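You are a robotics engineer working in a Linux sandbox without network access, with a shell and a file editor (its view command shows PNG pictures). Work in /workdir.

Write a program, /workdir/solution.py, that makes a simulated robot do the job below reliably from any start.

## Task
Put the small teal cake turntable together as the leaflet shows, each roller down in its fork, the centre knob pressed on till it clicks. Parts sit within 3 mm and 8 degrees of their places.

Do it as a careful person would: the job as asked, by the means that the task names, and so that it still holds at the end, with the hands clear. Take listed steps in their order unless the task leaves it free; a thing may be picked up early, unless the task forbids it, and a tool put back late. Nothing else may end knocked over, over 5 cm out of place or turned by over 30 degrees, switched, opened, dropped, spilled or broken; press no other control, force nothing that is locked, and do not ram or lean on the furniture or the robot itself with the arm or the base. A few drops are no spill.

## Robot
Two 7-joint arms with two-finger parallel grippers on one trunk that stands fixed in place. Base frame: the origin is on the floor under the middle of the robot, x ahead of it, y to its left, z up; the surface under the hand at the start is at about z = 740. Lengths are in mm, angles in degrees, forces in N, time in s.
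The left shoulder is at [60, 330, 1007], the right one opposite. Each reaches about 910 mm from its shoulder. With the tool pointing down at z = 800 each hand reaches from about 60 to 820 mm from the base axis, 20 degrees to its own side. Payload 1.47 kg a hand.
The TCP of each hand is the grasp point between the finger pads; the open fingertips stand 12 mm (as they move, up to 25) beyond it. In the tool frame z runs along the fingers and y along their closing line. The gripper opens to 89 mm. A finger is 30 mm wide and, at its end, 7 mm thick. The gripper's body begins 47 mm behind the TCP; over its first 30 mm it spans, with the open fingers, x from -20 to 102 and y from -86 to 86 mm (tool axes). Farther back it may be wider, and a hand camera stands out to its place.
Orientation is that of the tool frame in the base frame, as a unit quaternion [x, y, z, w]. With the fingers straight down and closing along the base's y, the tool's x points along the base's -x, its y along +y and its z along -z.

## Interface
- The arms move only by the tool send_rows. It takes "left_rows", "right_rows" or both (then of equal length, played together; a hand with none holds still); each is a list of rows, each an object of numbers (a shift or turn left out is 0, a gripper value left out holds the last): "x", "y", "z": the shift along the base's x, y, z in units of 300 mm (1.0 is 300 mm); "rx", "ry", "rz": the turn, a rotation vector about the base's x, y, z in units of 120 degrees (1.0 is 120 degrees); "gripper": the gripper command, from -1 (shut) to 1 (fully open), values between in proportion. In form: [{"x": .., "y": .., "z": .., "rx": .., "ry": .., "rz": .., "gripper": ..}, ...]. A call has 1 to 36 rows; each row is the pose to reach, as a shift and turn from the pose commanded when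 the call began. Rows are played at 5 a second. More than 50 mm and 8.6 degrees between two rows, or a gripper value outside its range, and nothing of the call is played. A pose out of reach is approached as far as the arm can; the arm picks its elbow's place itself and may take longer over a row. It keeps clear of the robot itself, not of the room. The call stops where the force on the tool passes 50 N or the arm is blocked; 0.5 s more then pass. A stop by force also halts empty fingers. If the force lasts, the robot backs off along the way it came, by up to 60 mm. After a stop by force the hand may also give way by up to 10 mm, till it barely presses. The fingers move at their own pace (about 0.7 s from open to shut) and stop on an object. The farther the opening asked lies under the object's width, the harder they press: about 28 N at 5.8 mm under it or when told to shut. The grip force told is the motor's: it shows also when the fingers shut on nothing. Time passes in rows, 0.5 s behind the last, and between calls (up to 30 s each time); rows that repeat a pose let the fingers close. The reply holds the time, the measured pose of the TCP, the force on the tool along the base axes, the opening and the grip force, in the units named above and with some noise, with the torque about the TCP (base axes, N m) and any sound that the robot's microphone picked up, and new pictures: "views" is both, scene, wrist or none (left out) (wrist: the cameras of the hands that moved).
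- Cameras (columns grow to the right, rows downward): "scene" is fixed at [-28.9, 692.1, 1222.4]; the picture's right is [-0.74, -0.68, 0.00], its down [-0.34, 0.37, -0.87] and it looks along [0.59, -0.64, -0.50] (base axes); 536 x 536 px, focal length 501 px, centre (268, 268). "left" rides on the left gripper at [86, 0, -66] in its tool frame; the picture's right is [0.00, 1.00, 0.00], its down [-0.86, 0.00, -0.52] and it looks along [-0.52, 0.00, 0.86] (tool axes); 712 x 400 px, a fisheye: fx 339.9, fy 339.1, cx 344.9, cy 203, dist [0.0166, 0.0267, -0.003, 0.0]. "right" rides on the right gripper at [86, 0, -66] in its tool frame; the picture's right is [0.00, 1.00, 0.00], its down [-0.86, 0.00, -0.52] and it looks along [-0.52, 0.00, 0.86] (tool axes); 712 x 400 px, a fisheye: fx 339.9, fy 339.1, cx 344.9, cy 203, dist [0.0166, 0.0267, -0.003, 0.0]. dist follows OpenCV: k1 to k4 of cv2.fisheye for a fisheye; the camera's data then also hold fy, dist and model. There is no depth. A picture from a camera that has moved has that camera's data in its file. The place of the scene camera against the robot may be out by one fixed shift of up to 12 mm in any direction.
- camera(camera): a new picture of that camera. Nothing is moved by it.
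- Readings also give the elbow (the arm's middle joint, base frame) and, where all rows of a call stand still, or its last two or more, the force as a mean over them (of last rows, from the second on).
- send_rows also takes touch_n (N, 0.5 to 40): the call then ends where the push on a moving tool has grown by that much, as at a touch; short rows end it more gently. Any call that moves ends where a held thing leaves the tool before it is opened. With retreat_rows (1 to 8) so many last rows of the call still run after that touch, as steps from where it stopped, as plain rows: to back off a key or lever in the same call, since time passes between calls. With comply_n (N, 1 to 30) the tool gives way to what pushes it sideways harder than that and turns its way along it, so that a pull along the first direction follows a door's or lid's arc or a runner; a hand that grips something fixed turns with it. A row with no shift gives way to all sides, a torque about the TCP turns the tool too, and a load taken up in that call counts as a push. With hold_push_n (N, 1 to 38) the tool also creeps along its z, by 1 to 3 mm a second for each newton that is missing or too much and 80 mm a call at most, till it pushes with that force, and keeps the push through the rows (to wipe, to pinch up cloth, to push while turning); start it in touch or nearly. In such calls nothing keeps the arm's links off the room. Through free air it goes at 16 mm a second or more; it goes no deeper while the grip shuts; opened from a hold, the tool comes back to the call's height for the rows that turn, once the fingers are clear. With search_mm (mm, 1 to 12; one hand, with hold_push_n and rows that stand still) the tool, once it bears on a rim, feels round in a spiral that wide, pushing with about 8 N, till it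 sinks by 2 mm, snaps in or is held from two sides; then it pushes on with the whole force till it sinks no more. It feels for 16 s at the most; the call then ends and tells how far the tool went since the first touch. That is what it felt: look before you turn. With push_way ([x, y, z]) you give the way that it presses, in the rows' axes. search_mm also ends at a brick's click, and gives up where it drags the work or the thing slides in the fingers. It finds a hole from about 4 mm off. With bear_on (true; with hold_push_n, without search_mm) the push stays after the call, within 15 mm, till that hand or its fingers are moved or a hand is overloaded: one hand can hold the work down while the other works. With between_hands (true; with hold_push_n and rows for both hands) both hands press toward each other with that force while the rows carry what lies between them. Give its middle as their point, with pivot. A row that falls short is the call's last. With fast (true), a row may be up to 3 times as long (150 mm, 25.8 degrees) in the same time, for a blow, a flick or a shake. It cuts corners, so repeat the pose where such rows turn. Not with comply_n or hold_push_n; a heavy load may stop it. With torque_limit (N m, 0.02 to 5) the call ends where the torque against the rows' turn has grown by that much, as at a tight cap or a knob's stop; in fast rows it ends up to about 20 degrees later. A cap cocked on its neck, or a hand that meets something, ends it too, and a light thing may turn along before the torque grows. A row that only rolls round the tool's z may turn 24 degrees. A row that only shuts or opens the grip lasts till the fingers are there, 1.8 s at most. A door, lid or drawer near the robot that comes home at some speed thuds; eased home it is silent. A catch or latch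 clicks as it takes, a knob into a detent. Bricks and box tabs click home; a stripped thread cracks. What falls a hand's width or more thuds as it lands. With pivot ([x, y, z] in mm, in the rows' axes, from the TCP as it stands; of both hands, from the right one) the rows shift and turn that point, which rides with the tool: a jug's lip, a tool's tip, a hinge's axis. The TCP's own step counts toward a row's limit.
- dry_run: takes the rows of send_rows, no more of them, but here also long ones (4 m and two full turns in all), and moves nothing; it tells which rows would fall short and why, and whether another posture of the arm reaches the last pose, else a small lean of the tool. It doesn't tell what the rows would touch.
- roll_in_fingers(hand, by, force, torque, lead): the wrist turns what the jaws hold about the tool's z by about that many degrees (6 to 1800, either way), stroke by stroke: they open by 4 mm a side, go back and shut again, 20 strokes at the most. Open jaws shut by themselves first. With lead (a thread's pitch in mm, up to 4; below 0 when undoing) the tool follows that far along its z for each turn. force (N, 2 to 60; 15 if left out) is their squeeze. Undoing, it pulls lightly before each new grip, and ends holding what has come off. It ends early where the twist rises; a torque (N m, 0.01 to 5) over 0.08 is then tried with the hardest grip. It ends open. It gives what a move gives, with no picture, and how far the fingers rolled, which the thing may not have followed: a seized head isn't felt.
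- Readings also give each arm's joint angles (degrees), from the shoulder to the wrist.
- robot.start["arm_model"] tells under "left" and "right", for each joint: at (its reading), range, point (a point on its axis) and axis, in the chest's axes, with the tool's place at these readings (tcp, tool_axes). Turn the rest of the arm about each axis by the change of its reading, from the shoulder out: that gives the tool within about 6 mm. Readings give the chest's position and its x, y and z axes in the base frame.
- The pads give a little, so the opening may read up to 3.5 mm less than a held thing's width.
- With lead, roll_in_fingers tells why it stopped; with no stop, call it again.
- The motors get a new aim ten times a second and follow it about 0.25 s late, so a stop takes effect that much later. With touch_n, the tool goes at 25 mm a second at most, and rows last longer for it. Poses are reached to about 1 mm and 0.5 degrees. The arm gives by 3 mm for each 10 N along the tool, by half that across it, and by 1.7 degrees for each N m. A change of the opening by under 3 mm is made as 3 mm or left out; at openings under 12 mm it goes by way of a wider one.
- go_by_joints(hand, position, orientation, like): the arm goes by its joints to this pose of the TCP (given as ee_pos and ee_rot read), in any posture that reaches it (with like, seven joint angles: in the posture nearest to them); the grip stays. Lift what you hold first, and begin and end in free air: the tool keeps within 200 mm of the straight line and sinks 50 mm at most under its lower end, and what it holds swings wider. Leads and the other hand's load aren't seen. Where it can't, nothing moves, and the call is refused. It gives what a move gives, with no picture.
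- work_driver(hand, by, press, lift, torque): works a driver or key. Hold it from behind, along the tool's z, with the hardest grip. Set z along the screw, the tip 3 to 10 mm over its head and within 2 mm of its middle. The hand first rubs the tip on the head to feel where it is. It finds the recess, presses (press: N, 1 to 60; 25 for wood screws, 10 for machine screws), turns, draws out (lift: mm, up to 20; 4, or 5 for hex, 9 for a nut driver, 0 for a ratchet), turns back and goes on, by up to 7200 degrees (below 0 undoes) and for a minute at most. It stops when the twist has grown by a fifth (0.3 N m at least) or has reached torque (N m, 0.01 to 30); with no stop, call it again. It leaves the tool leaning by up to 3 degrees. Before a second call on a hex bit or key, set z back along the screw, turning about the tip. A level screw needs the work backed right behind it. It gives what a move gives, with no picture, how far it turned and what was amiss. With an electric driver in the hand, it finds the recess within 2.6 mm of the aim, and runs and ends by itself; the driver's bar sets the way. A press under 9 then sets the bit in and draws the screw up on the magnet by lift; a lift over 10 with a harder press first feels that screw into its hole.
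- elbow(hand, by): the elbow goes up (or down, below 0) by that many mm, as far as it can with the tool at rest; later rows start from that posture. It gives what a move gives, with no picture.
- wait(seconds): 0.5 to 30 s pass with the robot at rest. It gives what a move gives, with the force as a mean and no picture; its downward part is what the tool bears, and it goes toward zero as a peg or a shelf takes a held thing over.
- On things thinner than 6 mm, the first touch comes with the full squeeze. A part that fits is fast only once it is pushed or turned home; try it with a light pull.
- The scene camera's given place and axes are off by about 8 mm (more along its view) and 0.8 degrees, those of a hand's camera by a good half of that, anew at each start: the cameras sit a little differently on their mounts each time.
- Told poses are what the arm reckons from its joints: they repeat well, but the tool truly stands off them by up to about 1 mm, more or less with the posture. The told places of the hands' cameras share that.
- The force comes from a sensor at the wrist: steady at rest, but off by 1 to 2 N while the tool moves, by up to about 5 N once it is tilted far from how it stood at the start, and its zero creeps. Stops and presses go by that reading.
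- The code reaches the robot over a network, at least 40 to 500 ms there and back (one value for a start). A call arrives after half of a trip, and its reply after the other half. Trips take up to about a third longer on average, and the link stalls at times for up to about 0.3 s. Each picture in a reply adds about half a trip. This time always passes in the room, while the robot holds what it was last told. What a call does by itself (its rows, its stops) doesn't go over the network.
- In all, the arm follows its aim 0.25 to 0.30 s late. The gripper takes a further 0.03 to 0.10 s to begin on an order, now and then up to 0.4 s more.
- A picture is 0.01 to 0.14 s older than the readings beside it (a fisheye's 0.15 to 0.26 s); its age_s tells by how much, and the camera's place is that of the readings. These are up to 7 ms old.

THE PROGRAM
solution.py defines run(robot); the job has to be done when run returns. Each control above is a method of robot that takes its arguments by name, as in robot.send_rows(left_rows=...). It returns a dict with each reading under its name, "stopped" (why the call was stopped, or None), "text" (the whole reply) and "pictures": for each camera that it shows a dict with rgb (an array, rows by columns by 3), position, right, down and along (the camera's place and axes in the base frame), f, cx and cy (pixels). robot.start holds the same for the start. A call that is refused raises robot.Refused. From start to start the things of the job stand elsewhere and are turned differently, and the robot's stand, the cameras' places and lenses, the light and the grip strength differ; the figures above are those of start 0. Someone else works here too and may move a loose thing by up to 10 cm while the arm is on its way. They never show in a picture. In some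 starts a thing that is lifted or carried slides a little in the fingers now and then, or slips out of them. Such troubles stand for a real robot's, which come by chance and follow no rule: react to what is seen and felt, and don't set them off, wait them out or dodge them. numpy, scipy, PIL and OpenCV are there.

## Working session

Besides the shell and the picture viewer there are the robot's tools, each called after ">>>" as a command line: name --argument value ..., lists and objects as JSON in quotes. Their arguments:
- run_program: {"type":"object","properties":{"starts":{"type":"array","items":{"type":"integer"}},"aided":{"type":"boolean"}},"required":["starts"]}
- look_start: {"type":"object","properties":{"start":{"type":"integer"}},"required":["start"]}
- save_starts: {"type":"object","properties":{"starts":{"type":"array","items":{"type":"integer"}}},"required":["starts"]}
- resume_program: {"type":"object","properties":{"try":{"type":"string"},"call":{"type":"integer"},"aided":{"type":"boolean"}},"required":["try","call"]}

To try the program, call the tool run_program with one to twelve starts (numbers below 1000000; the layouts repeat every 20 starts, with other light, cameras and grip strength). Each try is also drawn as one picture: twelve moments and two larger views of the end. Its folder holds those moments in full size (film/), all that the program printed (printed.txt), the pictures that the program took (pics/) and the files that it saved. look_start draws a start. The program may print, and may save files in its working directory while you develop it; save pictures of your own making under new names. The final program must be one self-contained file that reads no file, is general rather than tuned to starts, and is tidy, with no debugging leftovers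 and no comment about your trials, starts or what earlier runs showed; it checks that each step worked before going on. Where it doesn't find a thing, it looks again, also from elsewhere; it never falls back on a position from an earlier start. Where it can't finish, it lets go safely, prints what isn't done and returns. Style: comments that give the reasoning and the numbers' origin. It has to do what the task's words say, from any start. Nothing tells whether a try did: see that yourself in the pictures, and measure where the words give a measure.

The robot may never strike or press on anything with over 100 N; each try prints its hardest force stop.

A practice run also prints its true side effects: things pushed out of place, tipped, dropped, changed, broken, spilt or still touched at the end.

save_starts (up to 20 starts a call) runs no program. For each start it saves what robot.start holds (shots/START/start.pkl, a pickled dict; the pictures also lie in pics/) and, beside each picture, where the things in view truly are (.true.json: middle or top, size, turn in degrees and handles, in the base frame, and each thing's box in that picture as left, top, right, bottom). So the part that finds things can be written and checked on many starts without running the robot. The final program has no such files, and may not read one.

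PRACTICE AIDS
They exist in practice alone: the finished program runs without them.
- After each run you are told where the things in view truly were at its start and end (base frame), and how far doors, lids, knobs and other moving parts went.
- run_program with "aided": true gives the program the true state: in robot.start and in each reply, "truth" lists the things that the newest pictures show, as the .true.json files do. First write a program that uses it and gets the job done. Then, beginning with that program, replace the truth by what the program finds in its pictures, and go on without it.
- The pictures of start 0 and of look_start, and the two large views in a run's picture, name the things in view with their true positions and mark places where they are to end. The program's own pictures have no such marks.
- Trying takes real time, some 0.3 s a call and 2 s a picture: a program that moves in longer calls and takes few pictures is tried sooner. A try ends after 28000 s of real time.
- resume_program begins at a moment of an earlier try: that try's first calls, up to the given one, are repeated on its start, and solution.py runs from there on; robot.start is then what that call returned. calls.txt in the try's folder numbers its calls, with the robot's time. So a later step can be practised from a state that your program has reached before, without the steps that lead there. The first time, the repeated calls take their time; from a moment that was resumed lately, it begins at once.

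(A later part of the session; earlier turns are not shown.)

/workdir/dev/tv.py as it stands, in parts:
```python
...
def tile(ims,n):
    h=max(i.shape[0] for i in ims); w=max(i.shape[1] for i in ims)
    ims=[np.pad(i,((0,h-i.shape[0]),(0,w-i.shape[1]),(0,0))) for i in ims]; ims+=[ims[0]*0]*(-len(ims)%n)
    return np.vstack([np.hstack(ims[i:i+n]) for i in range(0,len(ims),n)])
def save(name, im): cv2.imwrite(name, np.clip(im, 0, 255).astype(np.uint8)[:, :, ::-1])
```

>>> run_program --starts '[10,11,12,13,14,15,16,17,18,19]' --aided true

```text
start 10: the program ran to its end; ended at 46 s after 33 calls; force stops 0; side effects: none; picture: runs/019_start10/film.png
truly, at the start (base frame, mm): turntable foot middle [459.0, 53.0, 771.0], turned -4.0 degrees; bronze bush middle [588.0, 38.0, 749.0], turned -40.0 degrees; roller cage middle [482.0, -143.0, 749.0], turned 117.0 degrees; turntable roller middle [658.0, 448.0, 759.0], turned -98.0 degrees; turntable roller middle [651.0, 395.0, 759.0], turned -98.0 degrees; turntable roller middle [644.0, 341.0, 759.0], turned -98.0 degrees; turntable roller middle [712.0, 414.0, 759.0], turned -98.0 degrees; turntable roller middle [705.0, 360.0, 759.0], turned -98.0 degrees; small platter middle [476.0, 381.0, 749.0], turned 68.0 degrees; centre knob middle [475.0, 208.0, 747.0], turned 111.0 degrees; turntable leaflet middle [719.0, 75.0, 883.0], turned -90.0 degrees; cocoa tin middle [382.0, 630.0, 804.0], turned -90.0 degrees; silicone seal middle [545.0, -279.0, 784.0], turned -90.0 degrees; roller holder middle [680.0, 392.0, 746.0], turned -98.0 degrees; nozzle holder middle [545.0, -315.0, 762.0], turned -90.0 degrees; star nozzle middle [545.0, -349.0, 774.0], turned -90.0 degrees
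truly, at the end (base frame, mm): turntable foot middle [459.0, 53.0, 771.0], turned -4.0 degrees; bronze bush middle [588.0, 38.0, 749.0], turned -40.0 degrees; roller cage middle [482.0, -143.0, 749.0], turned 117.0 degrees; turntable roller middle [658.0, 448.0, 759.0], turned -98.0 degrees; turntable roller middle [651.0, 395.0, 759.0], turned -98.0 degrees; turntable roller middle [644.0, 341.0, 759.0], turned -98.0 degrees; turntable roller middle [712.0, 414.0, 759.0], turned -98.0 degrees; turntable roller middle [705.0, 360.0, 759.0], turned -98.0 degrees; small platter middle [476.0, 381.0, 749.0], turned 68.0 degrees; centre knob middle [475.0, 208.0, 747.0], turned 111.0 degrees; turntable leaflet middle [719.0, 75.0, 883.0], turned -90.0 degrees; finger grip middle [415.0, -480.0, 753.0], turned -90.0 degrees; nozzle ring middle [435.0, -360.0, 751.0], turned -90.0 degrees; silicone seal middle [545.0, -279.0, 784.0], turned -90.0 degrees; star nozzle middle [545.0, -349.0, 774.0], turned -90.0 degrees; syringe stand middle [540.0, -480.0, 772.0], turned -90.0 degrees
calibrated [-1.56  0.32  4.89 -0.05 -0.24 -0.4 ] [459.12  53.1  760.89] 0.8881578947368421
bush [[587.7, 37.6, 742.4, 0.0]]
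cage [[482.7, -145.3, 740.1, 45.0]]
roller [[649.6, 394.4, 760.9, -1.1], [656.8, 448.0, 760.8, -0.4], [705.4, 360.1, 760.1, 0.4], [642.5, 341.2, 760.7, -5.7]]
platter [[475.2, 380.8, 740.8, 67.9]]
knob [[474.6, 207.3, 741.1, 0.0]]

start 11: the program ran to its end; ended at 39 s after 33 calls; force stops 0; side effects: none; picture: runs/019_start11/film.png
truly, at the start (base frame, mm): turntable foot middle [516.0, 80.0, 771.0], turned -80.0 degrees; bronze bush middle [382.0, 177.0, 749.0], turned -77.0 degrees; roller cage middle [516.0, -160.0, 749.0], turned 172.0 degrees; turntable roller middle [647.0, 419.0, 759.0], turned -89.0 degrees; turntable roller middle [647.0, 365.0, 759.0], turned -89.0 degrees; turntable roller middle [648.0, 311.0, 759.0], turned -89.0 degrees; turntable roller middle [705.0, 393.0, 759.0], turned -89.0 degrees; turntable roller middle [706.0, 339.0, 759.0], turned -89.0 degrees; small platter middle [488.0, 322.0, 749.0], turned -100.0 degrees; centre knob middle [608.0, -42.0, 747.0], turned 78.0 degrees; turntable leaflet middle [719.0, 25.0, 883.0], turned -90.0 degrees; cocoa tin middle [382.0, 580.0, 804.0], turned -90.0 degrees; roller holder middle [676.0, 367.0, 746.0], turned -89.0 degrees; silicone seal middle [545.0, -329.0, 784.0], turned -90.0 degrees; nozzle holder middle [545.0, -365.0, 762.0], turned -90.0 degrees; choc spread jar middle [622.0, 630.0, 796.0], turned -90.0 degrees
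truly, at the end (base frame, mm): turntable foot middle [516.0, 80.0, 771.0], turned -80.0 degrees; bronze bush middle [382.0, 177.0, 749.0], turned -77.0 degrees; roller cage middle [516.0, -160.0, 749.0], turned 172.0 degrees; turntable roller middle [647.0, 419.0, 759.0], turned -89.0 degrees; turntable roller middle [647.0, 365.0, 759.0], turned -89.0 degrees; turntable roller middle [648.0, 311.0, 759.0], turned -89.0 degrees; turntable roller middle [705.0, 393.0, 759.0], turned -89.0 degrees; turntable roller middle [706.0, 339.0, 759.0], turned -89.0 degrees; small platter middle [488.0, 322.0, 749.0], turned -100.0 degrees; centre knob middle [608.0, -42.0, 747.0], turned 78.0 degrees; turntable leaflet middle [719.0, 25.0, 883.0], turned -90.0 degrees; nozzle ring middle [435.0, -410.0, 751.0], turned -90.0 degrees; finger grip middle [415.0, -530.0, 753.0], turned -90.0 degrees; star nozzle middle [545.0, -399.0, 774.0], turned -90.0 degrees; silicone seal middle [545.0, -329.0, 784.0], turned -90.0 degrees; nozzle holder middle [545.0, -365.0, 762.0], turned -90.0 degrees
calibrated [ 3.24 -0.97 -3.94 -0.3  -0.08 -0.08] [515.79  80.39 760.77] 0.8486842105263158
bush [[382.4, 175.7, 740.8, 0.0]]
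cage [[517.7, -160.2, 740.0, 27.9]]
roller [[646.6, 365.6, 759.8, 3.3], [646.5, 311.9, 760.6, 6.0], [645.7, 419.6, 759.6, 5.2], [704.0, 393.6, 760.9, 46.6]]
platter [[487.5, 321.5, 740.4, 80.2]]
knob [[607.7, -42.0, 741.2, 0.0]]

start 12: the program ran to its end; ended at 46 s after 33 calls; force stops 0; side effects: none; picture: runs/019_start12/film.png
truly, at the start (base frame, mm): turntable foot middle [517.0, 87.0, 771.0], turned -82.0 degrees; bronze bush middle [394.0, 141.0, 749.0], turned 77.0 degrees; roller cage middle [465.0, -148.0, 749.0], turned -52.0 degrees; turntable roller middle [650.0, 429.0, 759.0], turned -94.0 degrees; turntable roller middle [646.0, 375.0, 759.0], turned -94.0 degrees; turntable roller middle [643.0, 321.0, 759.0], turned -94.0 degrees; turntable roller middle [706.0, 398.0, 759.0], turned -94.0 degrees; turntable roller middle [702.0, 345.0, 759.0], turned -94.0 degrees; small platter middle [493.0, 289.0, 749.0], turned -1.0 degrees; centre knob middle [582.0, 443.0, 747.0], turned -90.0 degrees; cocoa tin middle [382.0, 580.0, 804.0], turned -90.0 degrees; turntable leaflet middle [706.0, 17.0, 883.0], turned -91.0 degrees; roller holder middle [675.0, 374.0, 746.0], turned -94.0 degrees; choc spread jar middle [622.0, 630.0, 796.0], turned -90.0 degrees; silicone seal middle [545.0, -329.0, 784.0], turned -90.0 degrees
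truly, at the end (base frame, mm): turntable foot middle [517.0, 87.0, 771.0], turned -82.0 degrees; bronze bush middle [394.0, 141.0, 749.0], turned 77.0 degrees; roller cage middle [465.0, -148.0, 749.0], turned -52.0 degrees; turntable roller middle [650.0, 429.0, 759.0], turned -94.0 degrees; turntable roller middle [646.0, 375.0, 759.0], turned -94.0 degrees; turntable roller middle [643.0, 321.0, 759.0], turned -94.0 degrees; turntable roller middle [706.0, 398.0, 759.0], turned -94.0 degrees; turntable roller middle [702.0, 345.0, 759.0], turned -94.0 degrees; small platter middle [493.0, 289.0, 749.0], turned -1.0 degrees; centre knob middle [582.0, 443.0, 747.0], turned -90.0 degrees; turntable leaflet middle [706.0, 17.0, 883.0], turned -91.0 degrees; nozzle ring middle [435.0, -410.0, 751.0], turned -90.0 degrees; finger grip middle [415.0, -530.0, 753.0], turned -90.0 degrees; star nozzle middle [545.0, -399.0, 774.0], turned -90.0 degrees; silicone seal middle [545.0, -329.0, 784.0], turned -90.0 degrees; nozzle holder middle [545.0, -365.0, 762.0], turned -90.0 degrees
calibrated [-4.74 -3.04 -7.74 -0.6   0.06 -0.02] [516.67  88.08 760.14] 0.9013157894736842
bush [[393.8, 140.8, 740.3, 0.0]]
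cage [[464.2, -146.9, 739.4, 20.4]]
roller [[646.2, 376.1, 759.0, 1.9], [642.3, 322.3, 759.7, 2.9], [649.6, 429.9, 759.1, 1.4], [706.5, 399.1, 759.2, 0.3]]
platter [[492.7, 289.9, 739.8, 178.6]]
knob [[582.7, 443.8, 739.7, 0.0]]

start 13: the program ran to its end; ended at 46 s after 33 calls; force stops 0; side effects: none; picture: runs/019_start13/film.png
truly, at the start (base frame, mm): turntable foot middle [427.0, 82.0, 771.0], turned -92.0 degrees; bronze bush middle [314.0, -19.0, 749.0], turned 170.0 degrees; roller cage middle [438.0, -120.0, 749.0], turned -6.0 degrees; turntable roller middle [530.0, 396.0, 759.0], turned -78.0 degrees; turntable roller middle [541.0, 344.0, 759.0], turned -78.0 degrees; turntable roller middle [553.0, 291.0, 759.0], turned -78.0 degrees; turntable roller middle [593.0, 382.0, 759.0], turned -78.0 degrees; turntable roller middle [604.0, 329.0, 759.0], turned -78.0 degrees; small platter middle [381.0, 357.0, 749.0], turned 95.0 degrees; centre knob middle [309.0, -83.0, 747.0], turned -46.0 degrees; turntable leaflet middle [619.0, 25.0, 883.0], turned -90.0 degrees; cocoa tin middle [282.0, 580.0, 804.0], turned -90.0 degrees; roller holder middle [570.0, 351.0, 746.0], turned -78.0 degrees; choc spread jar middle [522.0, 630.0, 796.0], turned -90.0 degrees; silicone seal middle [445.0, -329.0, 784.0], turned -90.0 degrees; birthday candle middle [346.0, 728.0, 788.0], turned -90.0 degrees
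truly, at the end (base frame, mm): turntable foot middle [427.0, 82.0, 771.0], turned -92.0 degrees; bronze bush middle [314.0, -19.0, 749.0], turned 170.0 degrees; roller cage middle [438.0, -120.0, 749.0], turned -6.0 degrees; turntable roller middle [530.0, 396.0, 759.0], turned -78.0 degrees; turntable roller middle [541.0, 344.0, 759.0], turned -78.0 degrees; turntable roller middle [553.0, 291.0, 759.0], turned -78.0 degrees; turntable roller middle [593.0, 382.0, 759.0], turned -78.0 degrees; turntable roller middle [604.0, 329.0, 759.0], turned -78.0 degrees; small platter middle [381.0, 357.0, 749.0], turned 95.0 degrees; centre knob middle [309.0, -83.0, 747.0], turned -46.0 degrees; turntable leaflet middle [619.0, 25.0, 883.0], turned -90.0 degrees; star nozzle middle [445.0, -399.0, 774.0], turned -90.0 degrees; nozzle ring middle [335.0, -410.0, 751.0], turned -90.0 degrees; silicone seal middle [445.0, -329.0, 784.0], turned -90.0 degrees; finger grip middle [315.0, -530.0, 753.0], turned -90.0 degrees; nozzle holder middle [445.0, -365.0, 762.0], turned -90.0 degrees
calibrated [ 0.39  2.   -0.24 -0.03 -0.13  0.13] [425.93  81.83 759.71] 0.8947368421052632
bush [[312.8, -18.8, 740.5, 0.0]]
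cage [[436.2, -120.4, 738.6, 66.3]]
roller [[529.1, 396.8, 758.8, 6.6], [540.5, 343.9, 758.5, 16.7], [592.2, 382.4, 758.9, 12.2], [603.0, 329.6, 759.7, 42.2], [552.3, 291.0, 757.8, 9.6]]
platter [[380.7, 356.6, 739.4, 94.7]]
knob [[307.9, -83.4, 740.1, 0.0]]

start 14: the program ran to its end; ended at 53 s after 33 calls; force stops 0; side effects: none; picture: runs/019_start14/film.png
truly, at the start (base frame, mm): turntable foot middle [517.0, 109.0, 771.0], turned -103.0 degrees; bronze bush middle [408.0, -30.0, 749.0], turned 25.0 degrees; roller cage middle [466.0, -164.0, 749.0], turned -50.0 degrees; turntable roller middle [656.0, 403.0, 759.0], turned -90.0 degrees; turntable roller middle [656.0, 349.0, 759.0], turned -90.0 degrees; turntable roller middle [656.0, 295.0, 759.0], turned -90.0 degrees; turntable roller middle [714.0, 376.0, 759.0], turned -90.0 degrees; turntable roller middle [714.0, 322.0, 759.0], turned -90.0 degrees; small platter middle [522.0, 352.0, 749.0], turned -178.0 degrees; centre knob middle [514.0, -37.0, 747.0], turned 90.0 degrees; cocoa tin middle [382.0, 580.0, 804.0], turned -90.0 degrees; turntable leaflet middle [719.0, 25.0, 883.0], turned -90.0 degrees; choc spread jar middle [622.0, 630.0, 796.0], turned -90.0 degrees; birthday candle middle [446.0, 728.0, 788.0], turned -90.0 degrees; roller holder middle [685.0, 350.0, 746.0], turned -90.0 degrees; silicone seal middle [545.0, -329.0, 784.0], turned -90.0 degrees
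truly, at the end (base frame, mm): turntable foot middle [517.0, 109.0, 771.0], turned -103.0 degrees; bronze bush middle [408.0, -30.0, 749.0], turned 25.0 degrees; roller cage middle [466.0, -164.0, 749.0], turned -50.0 degrees; turntable roller middle [656.0, 403.0, 759.0], turned -90.0 degrees; turntable roller middle [656.0, 349.0, 759.0], turned -90.0 degrees; turntable roller middle [656.0, 295.0, 759.0], turned -90.0 degrees; turntable roller middle [714.0, 376.0, 759.0], turned -90.0 degrees; turntable roller middle [714.0, 322.0, 759.0], turned -90.0 degrees; small platter middle [522.0, 352.0, 749.0], turned -178.0 degrees; centre knob middle [514.0, -37.0, 747.0], turned 90.0 degrees; turntable leaflet middle [719.0, 25.0, 883.0], turned -90.0 degrees; nozzle ring middle [435.0, -410.0, 751.0], turned -90.0 degrees; finger grip middle [415.0, -530.0, 753.0], turned -90.0 degrees; star nozzle middle [545.0, -399.0, 774.0], turned -90.0 degrees; silicone seal middle [545.0, -329.0, 784.0], turned -90.0 degrees; nozzle holder middle [545.0, -365.0, 762.0], turned -90.0 degrees
calibrated [-1.12 -2.07 -0.26 -0.01 -0.1   0.22] [517.66 110.05 760.53] 0.9013157894736842
bush [[408.8, -29.6, 741.1, 0.0]]
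cage [[466.3, -163.0, 739.7, 21.8]]
roller [[656.9, 405.0, 758.7, 5.4], [655.5, 296.6, 760.5, 4.1], [657.0, 350.8, 759.0, 5.0]]
platter [[522.1, 352.8, 740.2, 1.5]]
knob [[514.8, -36.1, 740.4, 0.0]]

start 15: the program ran to its end; ended at 54 s after 33 calls; force stops 0; side effects: none; picture: runs/019_start15/film.png
truly, at the start (base frame, mm): turntable foot middle [509.0, 58.0, 771.0], turned -80.0 degrees; bronze bush middle [384.0, 36.0, 749.0], turned -177.0 degrees; roller cage middle [433.0, -138.0, 749.0], turned 77.0 degrees; turntable roller middle [637.0, 386.0, 759.0], turned -88.0 degrees; turntable roller middle [638.0, 332.0, 759.0], turned -88.0 degrees; turntable roller middle [640.0, 278.0, 759.0], turned -88.0 degrees; turntable roller middle [695.0, 361.0, 759.0], turned -88.0 degrees; turntable roller middle [697.0, 307.0, 759.0], turned -88.0 degrees; small platter middle [491.0, 308.0, 749.0], turned -97.0 degrees; centre knob middle [381.0, 108.0, 747.0], turned -90.0 degrees; turntable leaflet middle [705.0, -9.0, 883.0], turned -93.0 degrees; cocoa tin middle [382.0, 580.0, 804.0], turned -90.0 degrees; choc spread jar middle [622.0, 630.0, 796.0], turned -90.0 degrees; roller holder middle [667.0, 334.0, 746.0], turned -88.0 degrees; silicone seal middle [545.0, -329.0, 784.0], turned -90.0 degrees; birthday candle middle [446.0, 728.0, 788.0], turned -90.0 degrees
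truly, at the end (base frame, mm): turntable foot middle [509.0, 58.0, 771.0], turned -80.0 degrees; bronze bush middle [384.0, 36.0, 749.0], turned -177.0 degrees; roller cage middle [433.0, -138.0, 749.0], turned 77.0 degrees; turntable roller middle [637.0, 386.0, 759.0], turned -88.0 degrees; turntable roller middle [638.0, 332.0, 759.0], turned -88.0 degrees; turntable roller middle [640.0, 278.0, 759.0], turned -88.0 degrees; turntable roller middle [695.0, 361.0, 759.0], turned -88.0 degrees; turntable roller middle [697.0, 307.0, 759.0], turned -88.0 degrees; small platter middle [491.0, 308.0, 749.0], turned -97.0 degrees; centre knob middle [381.0, 108.0, 747.0], turned -90.0 degrees; turntable leaflet middle [705.0, -9.0, 883.0], turned -93.0 degrees; nozzle ring middle [435.0, -410.0, 751.0], turned -90.0 degrees; finger grip middle [415.0, -530.0, 753.0], turned -90.0 degrees; star nozzle middle [545.0, -399.0, 774.0], turned -90.0 degrees; silicone seal middle [545.0, -329.0, 784.0], turned -90.0 degrees; nozzle holder middle [545.0, -365.0, 762.0], turned -90.0 degrees
calibrated [ 5.56 -0.08  2.61  0.23  0.22 -0.24] [508.39  57.43 760.43] 0.8552631578947368
bush [[383.9, 35.2, 740.0, 0.0]]
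cage [[432.5, -139.9, 739.2, 5.4]]
roller [[635.9, 386.5, 759.6, 4.1], [639.0, 278.8, 760.2, 6.9], [637.1, 332.8, 760.2, 2.6], [694.7, 361.1, 760.4, 4.2]]
platter [[490.3, 308.0, 740.1, 83.0]]
knob [[380.2, 108.3, 740.2, 0.0]]

start 16: the program ran to its end; ended at 53 s after 33 calls; force stops 0; side effects: none; picture: runs/019_start16/film.png
truly, at the start (base frame, mm): turntable foot middle [447.0, 112.0, 771.0], turned 89.0 degrees; bronze bush middle [566.0, 169.0, 749.0], turned 144.0 degrees; roller cage middle [512.0, -103.0, 749.0], turned 138.0 degrees; turntable roller middle [647.0, 405.0, 759.0], turned -83.0 degrees; turntable roller middle [653.0, 352.0, 759.0], turned -83.0 degrees; turntable roller middle [660.0, 298.0, 759.0], turned -83.0 degrees; turntable roller middle [708.0, 385.0, 759.0], turned -83.0 degrees; turntable roller middle [714.0, 332.0, 759.0], turned -83.0 degrees; small platter middle [485.0, 328.0, 749.0], turned 72.0 degrees; centre knob middle [378.0, -62.0, 747.0], turned -156.0 degrees; turntable leaflet middle [706.0, 48.0, 883.0], turned -89.0 degrees; cocoa tin middle [382.0, 630.0, 804.0], turned -90.0 degrees; silicone seal middle [545.0, -279.0, 784.0], turned -90.0 degrees; choc spread jar middle [622.0, 680.0, 796.0], turned -90.0 degrees; roller holder middle [682.0, 356.0, 746.0], turned -83.0 degrees; nozzle holder middle [545.0, -315.0, 762.0], turned -90.0 degrees
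truly, at the end (base frame, mm): turntable foot middle [447.0, 112.0, 771.0], turned 89.0 degrees; bronze bush middle [566.0, 169.0, 749.0], turned 144.0 degrees; roller cage middle [512.0, -103.0, 749.0], turned 138.0 degrees; turntable roller middle [647.0, 405.0, 759.0], turned -83.0 degrees; turntable roller middle [653.0, 352.0, 759.0], turned -83.0 degrees; turntable roller middle [660.0, 298.0, 759.0], turned -83.0 degrees; turntable roller middle [708.0, 385.0, 759.0], turned -83.0 degrees; turntable roller middle [714.0, 332.0, 759.0], turned -83.0 degrees; small platter middle [485.0, 328.0, 749.0], turned 72.0 degrees; centre knob middle [378.0, -62.0, 747.0], turned -156.0 degrees; turntable leaflet middle [706.0, 48.0, 883.0], turned -89.0 degrees; finger grip middle [415.0, -480.0, 753.0], turned -90.0 degrees; nozzle ring middle [435.0, -360.0, 751.0], turned -90.0 degrees; star nozzle middle [545.0, -349.0, 774.0], turned -90.0 degrees; syringe stand middle [540.0, -480.0, 772.0], turned -90.0 degrees; silicone seal middle [545.0, -279.0, 784.0], turned -90.0 degrees
calibrated [-1.27 -1.86  2.98  0.4   0.04 -0.55] [446.13 112.06 758.48] 0.881578947368421
bush [[564.4, 170.3, 740.2, 0.0]]
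cage [[514.0, -103.6, 737.1, 66.4]]
roller [[645.7, 406.3, 757.6, 8.8], [659.1, 299.3, 757.6, 11.6], [652.0, 352.9, 757.6, 9.3]]
platter [[484.6, 328.6, 738.5, 72.5]]
knob [[377.8, -61.8, 738.2, 0.0]]

start 17: the program ran to its end; ended at 47 s after 33 calls; force stops 0; side effects: none; picture: runs/019_start17/film.png
truly, at the start (base frame, mm): turntable foot middle [492.0, 97.0, 771.0], turned -85.0 degrees; bronze bush middle [416.0, -143.0, 749.0], turned -99.0 degrees; roller cage middle [542.0, -119.0, 749.0], turned -25.0 degrees; turntable roller middle [667.0, 389.0, 759.0], turned -91.0 degrees; turntable roller middle [666.0, 335.0, 759.0], turned -91.0 degrees; turntable roller middle [665.0, 281.0, 759.0], turned -91.0 degrees; turntable roller middle [725.0, 362.0, 759.0], turned -91.0 degrees; turntable roller middle [724.0, 308.0, 759.0], turned -91.0 degrees; small platter middle [518.0, 326.0, 749.0], turned -90.0 degrees; centre knob middle [373.0, 163.0, 747.0], turned -90.0 degrees; turntable leaflet middle [719.0, 25.0, 883.0], turned -90.0 degrees; silicone seal middle [545.0, -329.0, 784.0], turned -90.0 degrees; cocoa tin middle [382.0, 580.0, 804.0], turned -90.0 degrees; nozzle holder middle [545.0, -365.0, 762.0], turned -90.0 degrees; star nozzle middle [545.0, -399.0, 774.0], turned -90.0 degrees; nozzle ring middle [435.0, -410.0, 751.0], turned -90.0 degrees
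truly, at the end (base frame, mm): turntable foot middle [492.0, 97.0, 771.0], turned -85.0 degrees; bronze bush middle [416.0, -143.0, 749.0], turned -99.0 degrees; roller cage middle [542.0, -119.0, 749.0], turned -25.0 degrees; turntable roller middle [667.0, 389.0, 759.0], turned -91.0 degrees; turntable roller middle [666.0, 335.0, 759.0], turned -91.0 degrees; turntable roller middle [665.0, 281.0, 759.0], turned -91.0 degrees; turntable roller middle [725.0, 362.0, 759.0], turned -91.0 degrees; turntable roller middle [724.0, 308.0, 759.0], turned -91.0 degrees; small platter middle [518.0, 326.0, 749.0], turned -90.0 degrees; centre knob middle [373.0, 163.0, 747.0], turned -90.0 degrees; turntable leaflet middle [719.0, 25.0, 883.0], turned -90.0 degrees; nozzle ring middle [435.0, -410.0, 751.0], turned -90.0 degrees; finger grip middle [415.0, -530.0, 753.0], turned -90.0 degrees; star nozzle middle [545.0, -399.0, 774.0], turned -90.0 degrees; silicone seal middle [545.0, -329.0, 784.0], turned -90.0 degrees; nozzle holder middle [545.0, -365.0, 762.0], turned -90.0 degrees
calibrated [ -2.08  -0.2  -11.85  -0.68   0.05   0.16] [491.35  97.9  761.02] 0.9013157894736842
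bush [[415.4, -142.0, 741.3, 0.0]]
cage [[540.3, -118.4, 740.3, 46.7]]
roller [[666.6, 389.4, 760.1, -2.1], [664.8, 281.6, 760.1, 3.6], [664.4, 335.5, 761.0, 0.8], [724.1, 361.5, 758.7, 0.2]]
platter [[517.4, 325.6, 740.8, 90.4]]
knob [[372.5, 163.3, 740.6, 0.0]]

start 18: the program ran to its end; ended at 46 s after 33 calls; force stops 0; side effects: none; picture: runs/019_start18/film.png
truly, at the start (base frame, mm): turntable foot middle [511.0, 158.0, 771.0], turned -91.0 degrees; bronze bush middle [386.0, 262.0, 749.0], turned 130.0 degrees; roller cage middle [484.0, -66.0, 749.0], turned -84.0 degrees; turntable roller middle [661.0, 437.0, 759.0], turned -90.0 degrees; turntable roller middle [661.0, 383.0, 759.0], turned -90.0 degrees; turntable roller middle [660.0, 329.0, 759.0], turned -90.0 degrees; turntable roller middle [719.0, 410.0, 759.0], turned -90.0 degrees; turntable roller middle [719.0, 356.0, 759.0], turned -90.0 degrees; small platter middle [499.0, 415.0, 749.0], turned 164.0 degrees; centre knob middle [543.0, 267.0, 747.0], turned -179.0 degrees; cocoa tin middle [382.0, 630.0, 804.0], turned -90.0 degrees; turntable leaflet middle [706.0, 17.0, 883.0], turned -88.0 degrees; silicone seal middle [545.0, -279.0, 784.0], turned -90.0 degrees; choc spread jar middle [622.0, 680.0, 796.0], turned -90.0 degrees; roller holder middle [690.0, 384.0, 746.0], turned -90.0 degrees; birthday candle middle [446.0, 778.0, 788.0], turned -90.0 degrees
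truly, at the end (base frame, mm): turntable foot middle [511.0, 158.0, 771.0], turned -91.0 degrees; bronze bush middle [386.0, 262.0, 749.0], turned 130.0 degrees; roller cage middle [484.0, -66.0, 749.0], turned -84.0 degrees; turntable roller middle [661.0, 437.0, 759.0], turned -90.0 degrees; turntable roller middle [661.0, 383.0, 759.0], turned -90.0 degrees; turntable roller middle [660.0, 329.0, 759.0], turned -90.0 degrees; turntable roller middle [719.0, 410.0, 759.0], turned -90.0 degrees; turntable roller middle [719.0, 356.0, 759.0], turned -90.0 degrees; small platter middle [499.0, 415.0, 749.0], turned 164.0 degrees; centre knob middle [543.0, 267.0, 747.0], turned -179.0 degrees; turntable leaflet middle [706.0, 17.0, 883.0], turned -88.0 degrees; finger grip middle [415.0, -480.0, 753.0], turned -90.0 degrees; nozzle ring middle [435.0, -360.0, 751.0], turned -90.0 degrees; star nozzle middle [545.0, -349.0, 774.0], turned -90.0 degrees; syringe stand middle [540.0, -480.0, 772.0], turned -90.0 degrees; silicone seal middle [545.0, -279.0, 784.0], turned -90.0 degrees
calibrated [ 0.16  4.42 -3.14 -0.26  0.13 -0.09] [510.59 158.53 761.11] 0.881578947368421
bush [[385.7, 261.4, 741.5, 0.0]]
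cage [[484.1, -65.6, 739.8, 60.2]]
roller [[659.3, 437.5, 760.5, 4.6], [659.2, 383.6, 760.6, 5.3], [659.1, 329.7, 760.4, 5.0], [717.3, 356.3, 759.7, 4.8]]
platter [[498.7, 414.6, 740.7, 163.9]]
knob [[542.3, 267.6, 741.5, 0.0]]

start 19: the program ran to its end; ended at 48 s after 33 calls; force stops 0; side effects: none; picture: runs/019_start19/film.png
truly, at the start (base frame, mm): turntable foot middle [414.0, 118.0, 771.0], turned -109.0 degrees; bronze bush middle [273.0, -162.0, 749.0], turned 86.0 degrees; roller cage middle [403.0, -94.0, 749.0], turned -50.0 degrees; turntable roller middle [533.0, 386.0, 759.0], turned -94.0 degrees; turntable roller middle [529.0, 332.0, 759.0], turned -94.0 degrees; turntable roller middle [526.0, 278.0, 759.0], turned -94.0 degrees; turntable roller middle [589.0, 355.0, 759.0], turned -94.0 degrees; turntable roller middle [585.0, 301.0, 759.0], turned -94.0 degrees; small platter middle [376.0, 391.0, 749.0], turned -175.0 degrees; centre knob middle [267.0, 69.0, 747.0], turned 41.0 degrees; turntable leaflet middle [619.0, 25.0, 883.0], turned -90.0 degrees; cocoa tin middle [282.0, 580.0, 804.0], turned -90.0 degrees; choc spread jar middle [522.0, 630.0, 796.0], turned -90.0 degrees; roller holder middle [558.0, 331.0, 746.0], turned -94.0 degrees; cake pillar middle [398.0, 742.0, 798.0], turned -90.0 degrees; birthday candle middle [346.0, 728.0, 788.0], turned -90.0 degrees
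truly, at the end (base frame, mm): turntable foot middle [414.0, 118.0, 771.0], turned -109.0 degrees; bronze bush middle [273.0, -162.0, 749.0], turned 86.0 degrees; roller cage middle [403.0, -94.0, 749.0], turned -50.0 degrees; turntable roller middle [533.0, 386.0, 759.0], turned -94.0 degrees; turntable roller middle [529.0, 332.0, 759.0], turned -94.0 degrees; turntable roller middle [526.0, 278.0, 759.0], turned -94.0 degrees; turntable roller middle [589.0, 355.0, 759.0], turned -94.0 degrees; turntable roller middle [585.0, 301.0, 759.0], turned -94.0 degrees; small platter middle [376.0, 391.0, 749.0], turned -175.0 degrees; centre knob middle [267.0, 69.0, 747.0], turned 41.0 degrees; turntable leaflet middle [619.0, 25.0, 883.0], turned -90.0 degrees; star nozzle middle [445.0, -399.0, 774.0], turned -90.0 degrees; nozzle ring middle [335.0, -410.0, 751.0], turned -90.0 degrees; silicone seal middle [445.0, -329.0, 784.0], turned -90.0 degrees; finger grip middle [315.0, -530.0, 753.0], turned -90.0 degrees; nozzle holder middle [445.0, -365.0, 762.0], turned -90.0 degrees
calibrated [ 3.88 -1.73 -4.32  0.19  0.02 -0.33] [414.5  117.6  761.13] 0.9013157894736842
bush []
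cage [[403.4, -94.8, 739.0, 21.5]]
roller [[532.8, 385.3, 761.0, -5.8], [525.3, 277.9, 761.0, -2.5], [529.0, 331.7, 761.0, -2.8], [590.1, 354.4, 760.4, -1.8], [585.5, 300.9, 760.7, -3.5]]
platter [[376.6, 390.2, 741.1, 5.2]]
knob [[266.3, 69.5, 740.8, 0.0]]
```

```bash
cd /workdir/dev && python3 - <<'EOF'
from tv import *
V=pickle.load(open('../runs/013_start3/views.pkl','rb'))
def crop(i,x0,y0,w,h,k=3): return cv2.resize(V[i]['rgb'][y0:y0+h,x0:x0+w],None,fx=k,fy=k,interpolation=cv2.INTER_CUBIC)
save('a.png',tile([crop(19,220,130,240,170),crop(21,220,100,240,170),crop(11,280,140,120,85,6),crop(12,280,230,120,85,6)],2))
EOF
```

```text
(no output)
```

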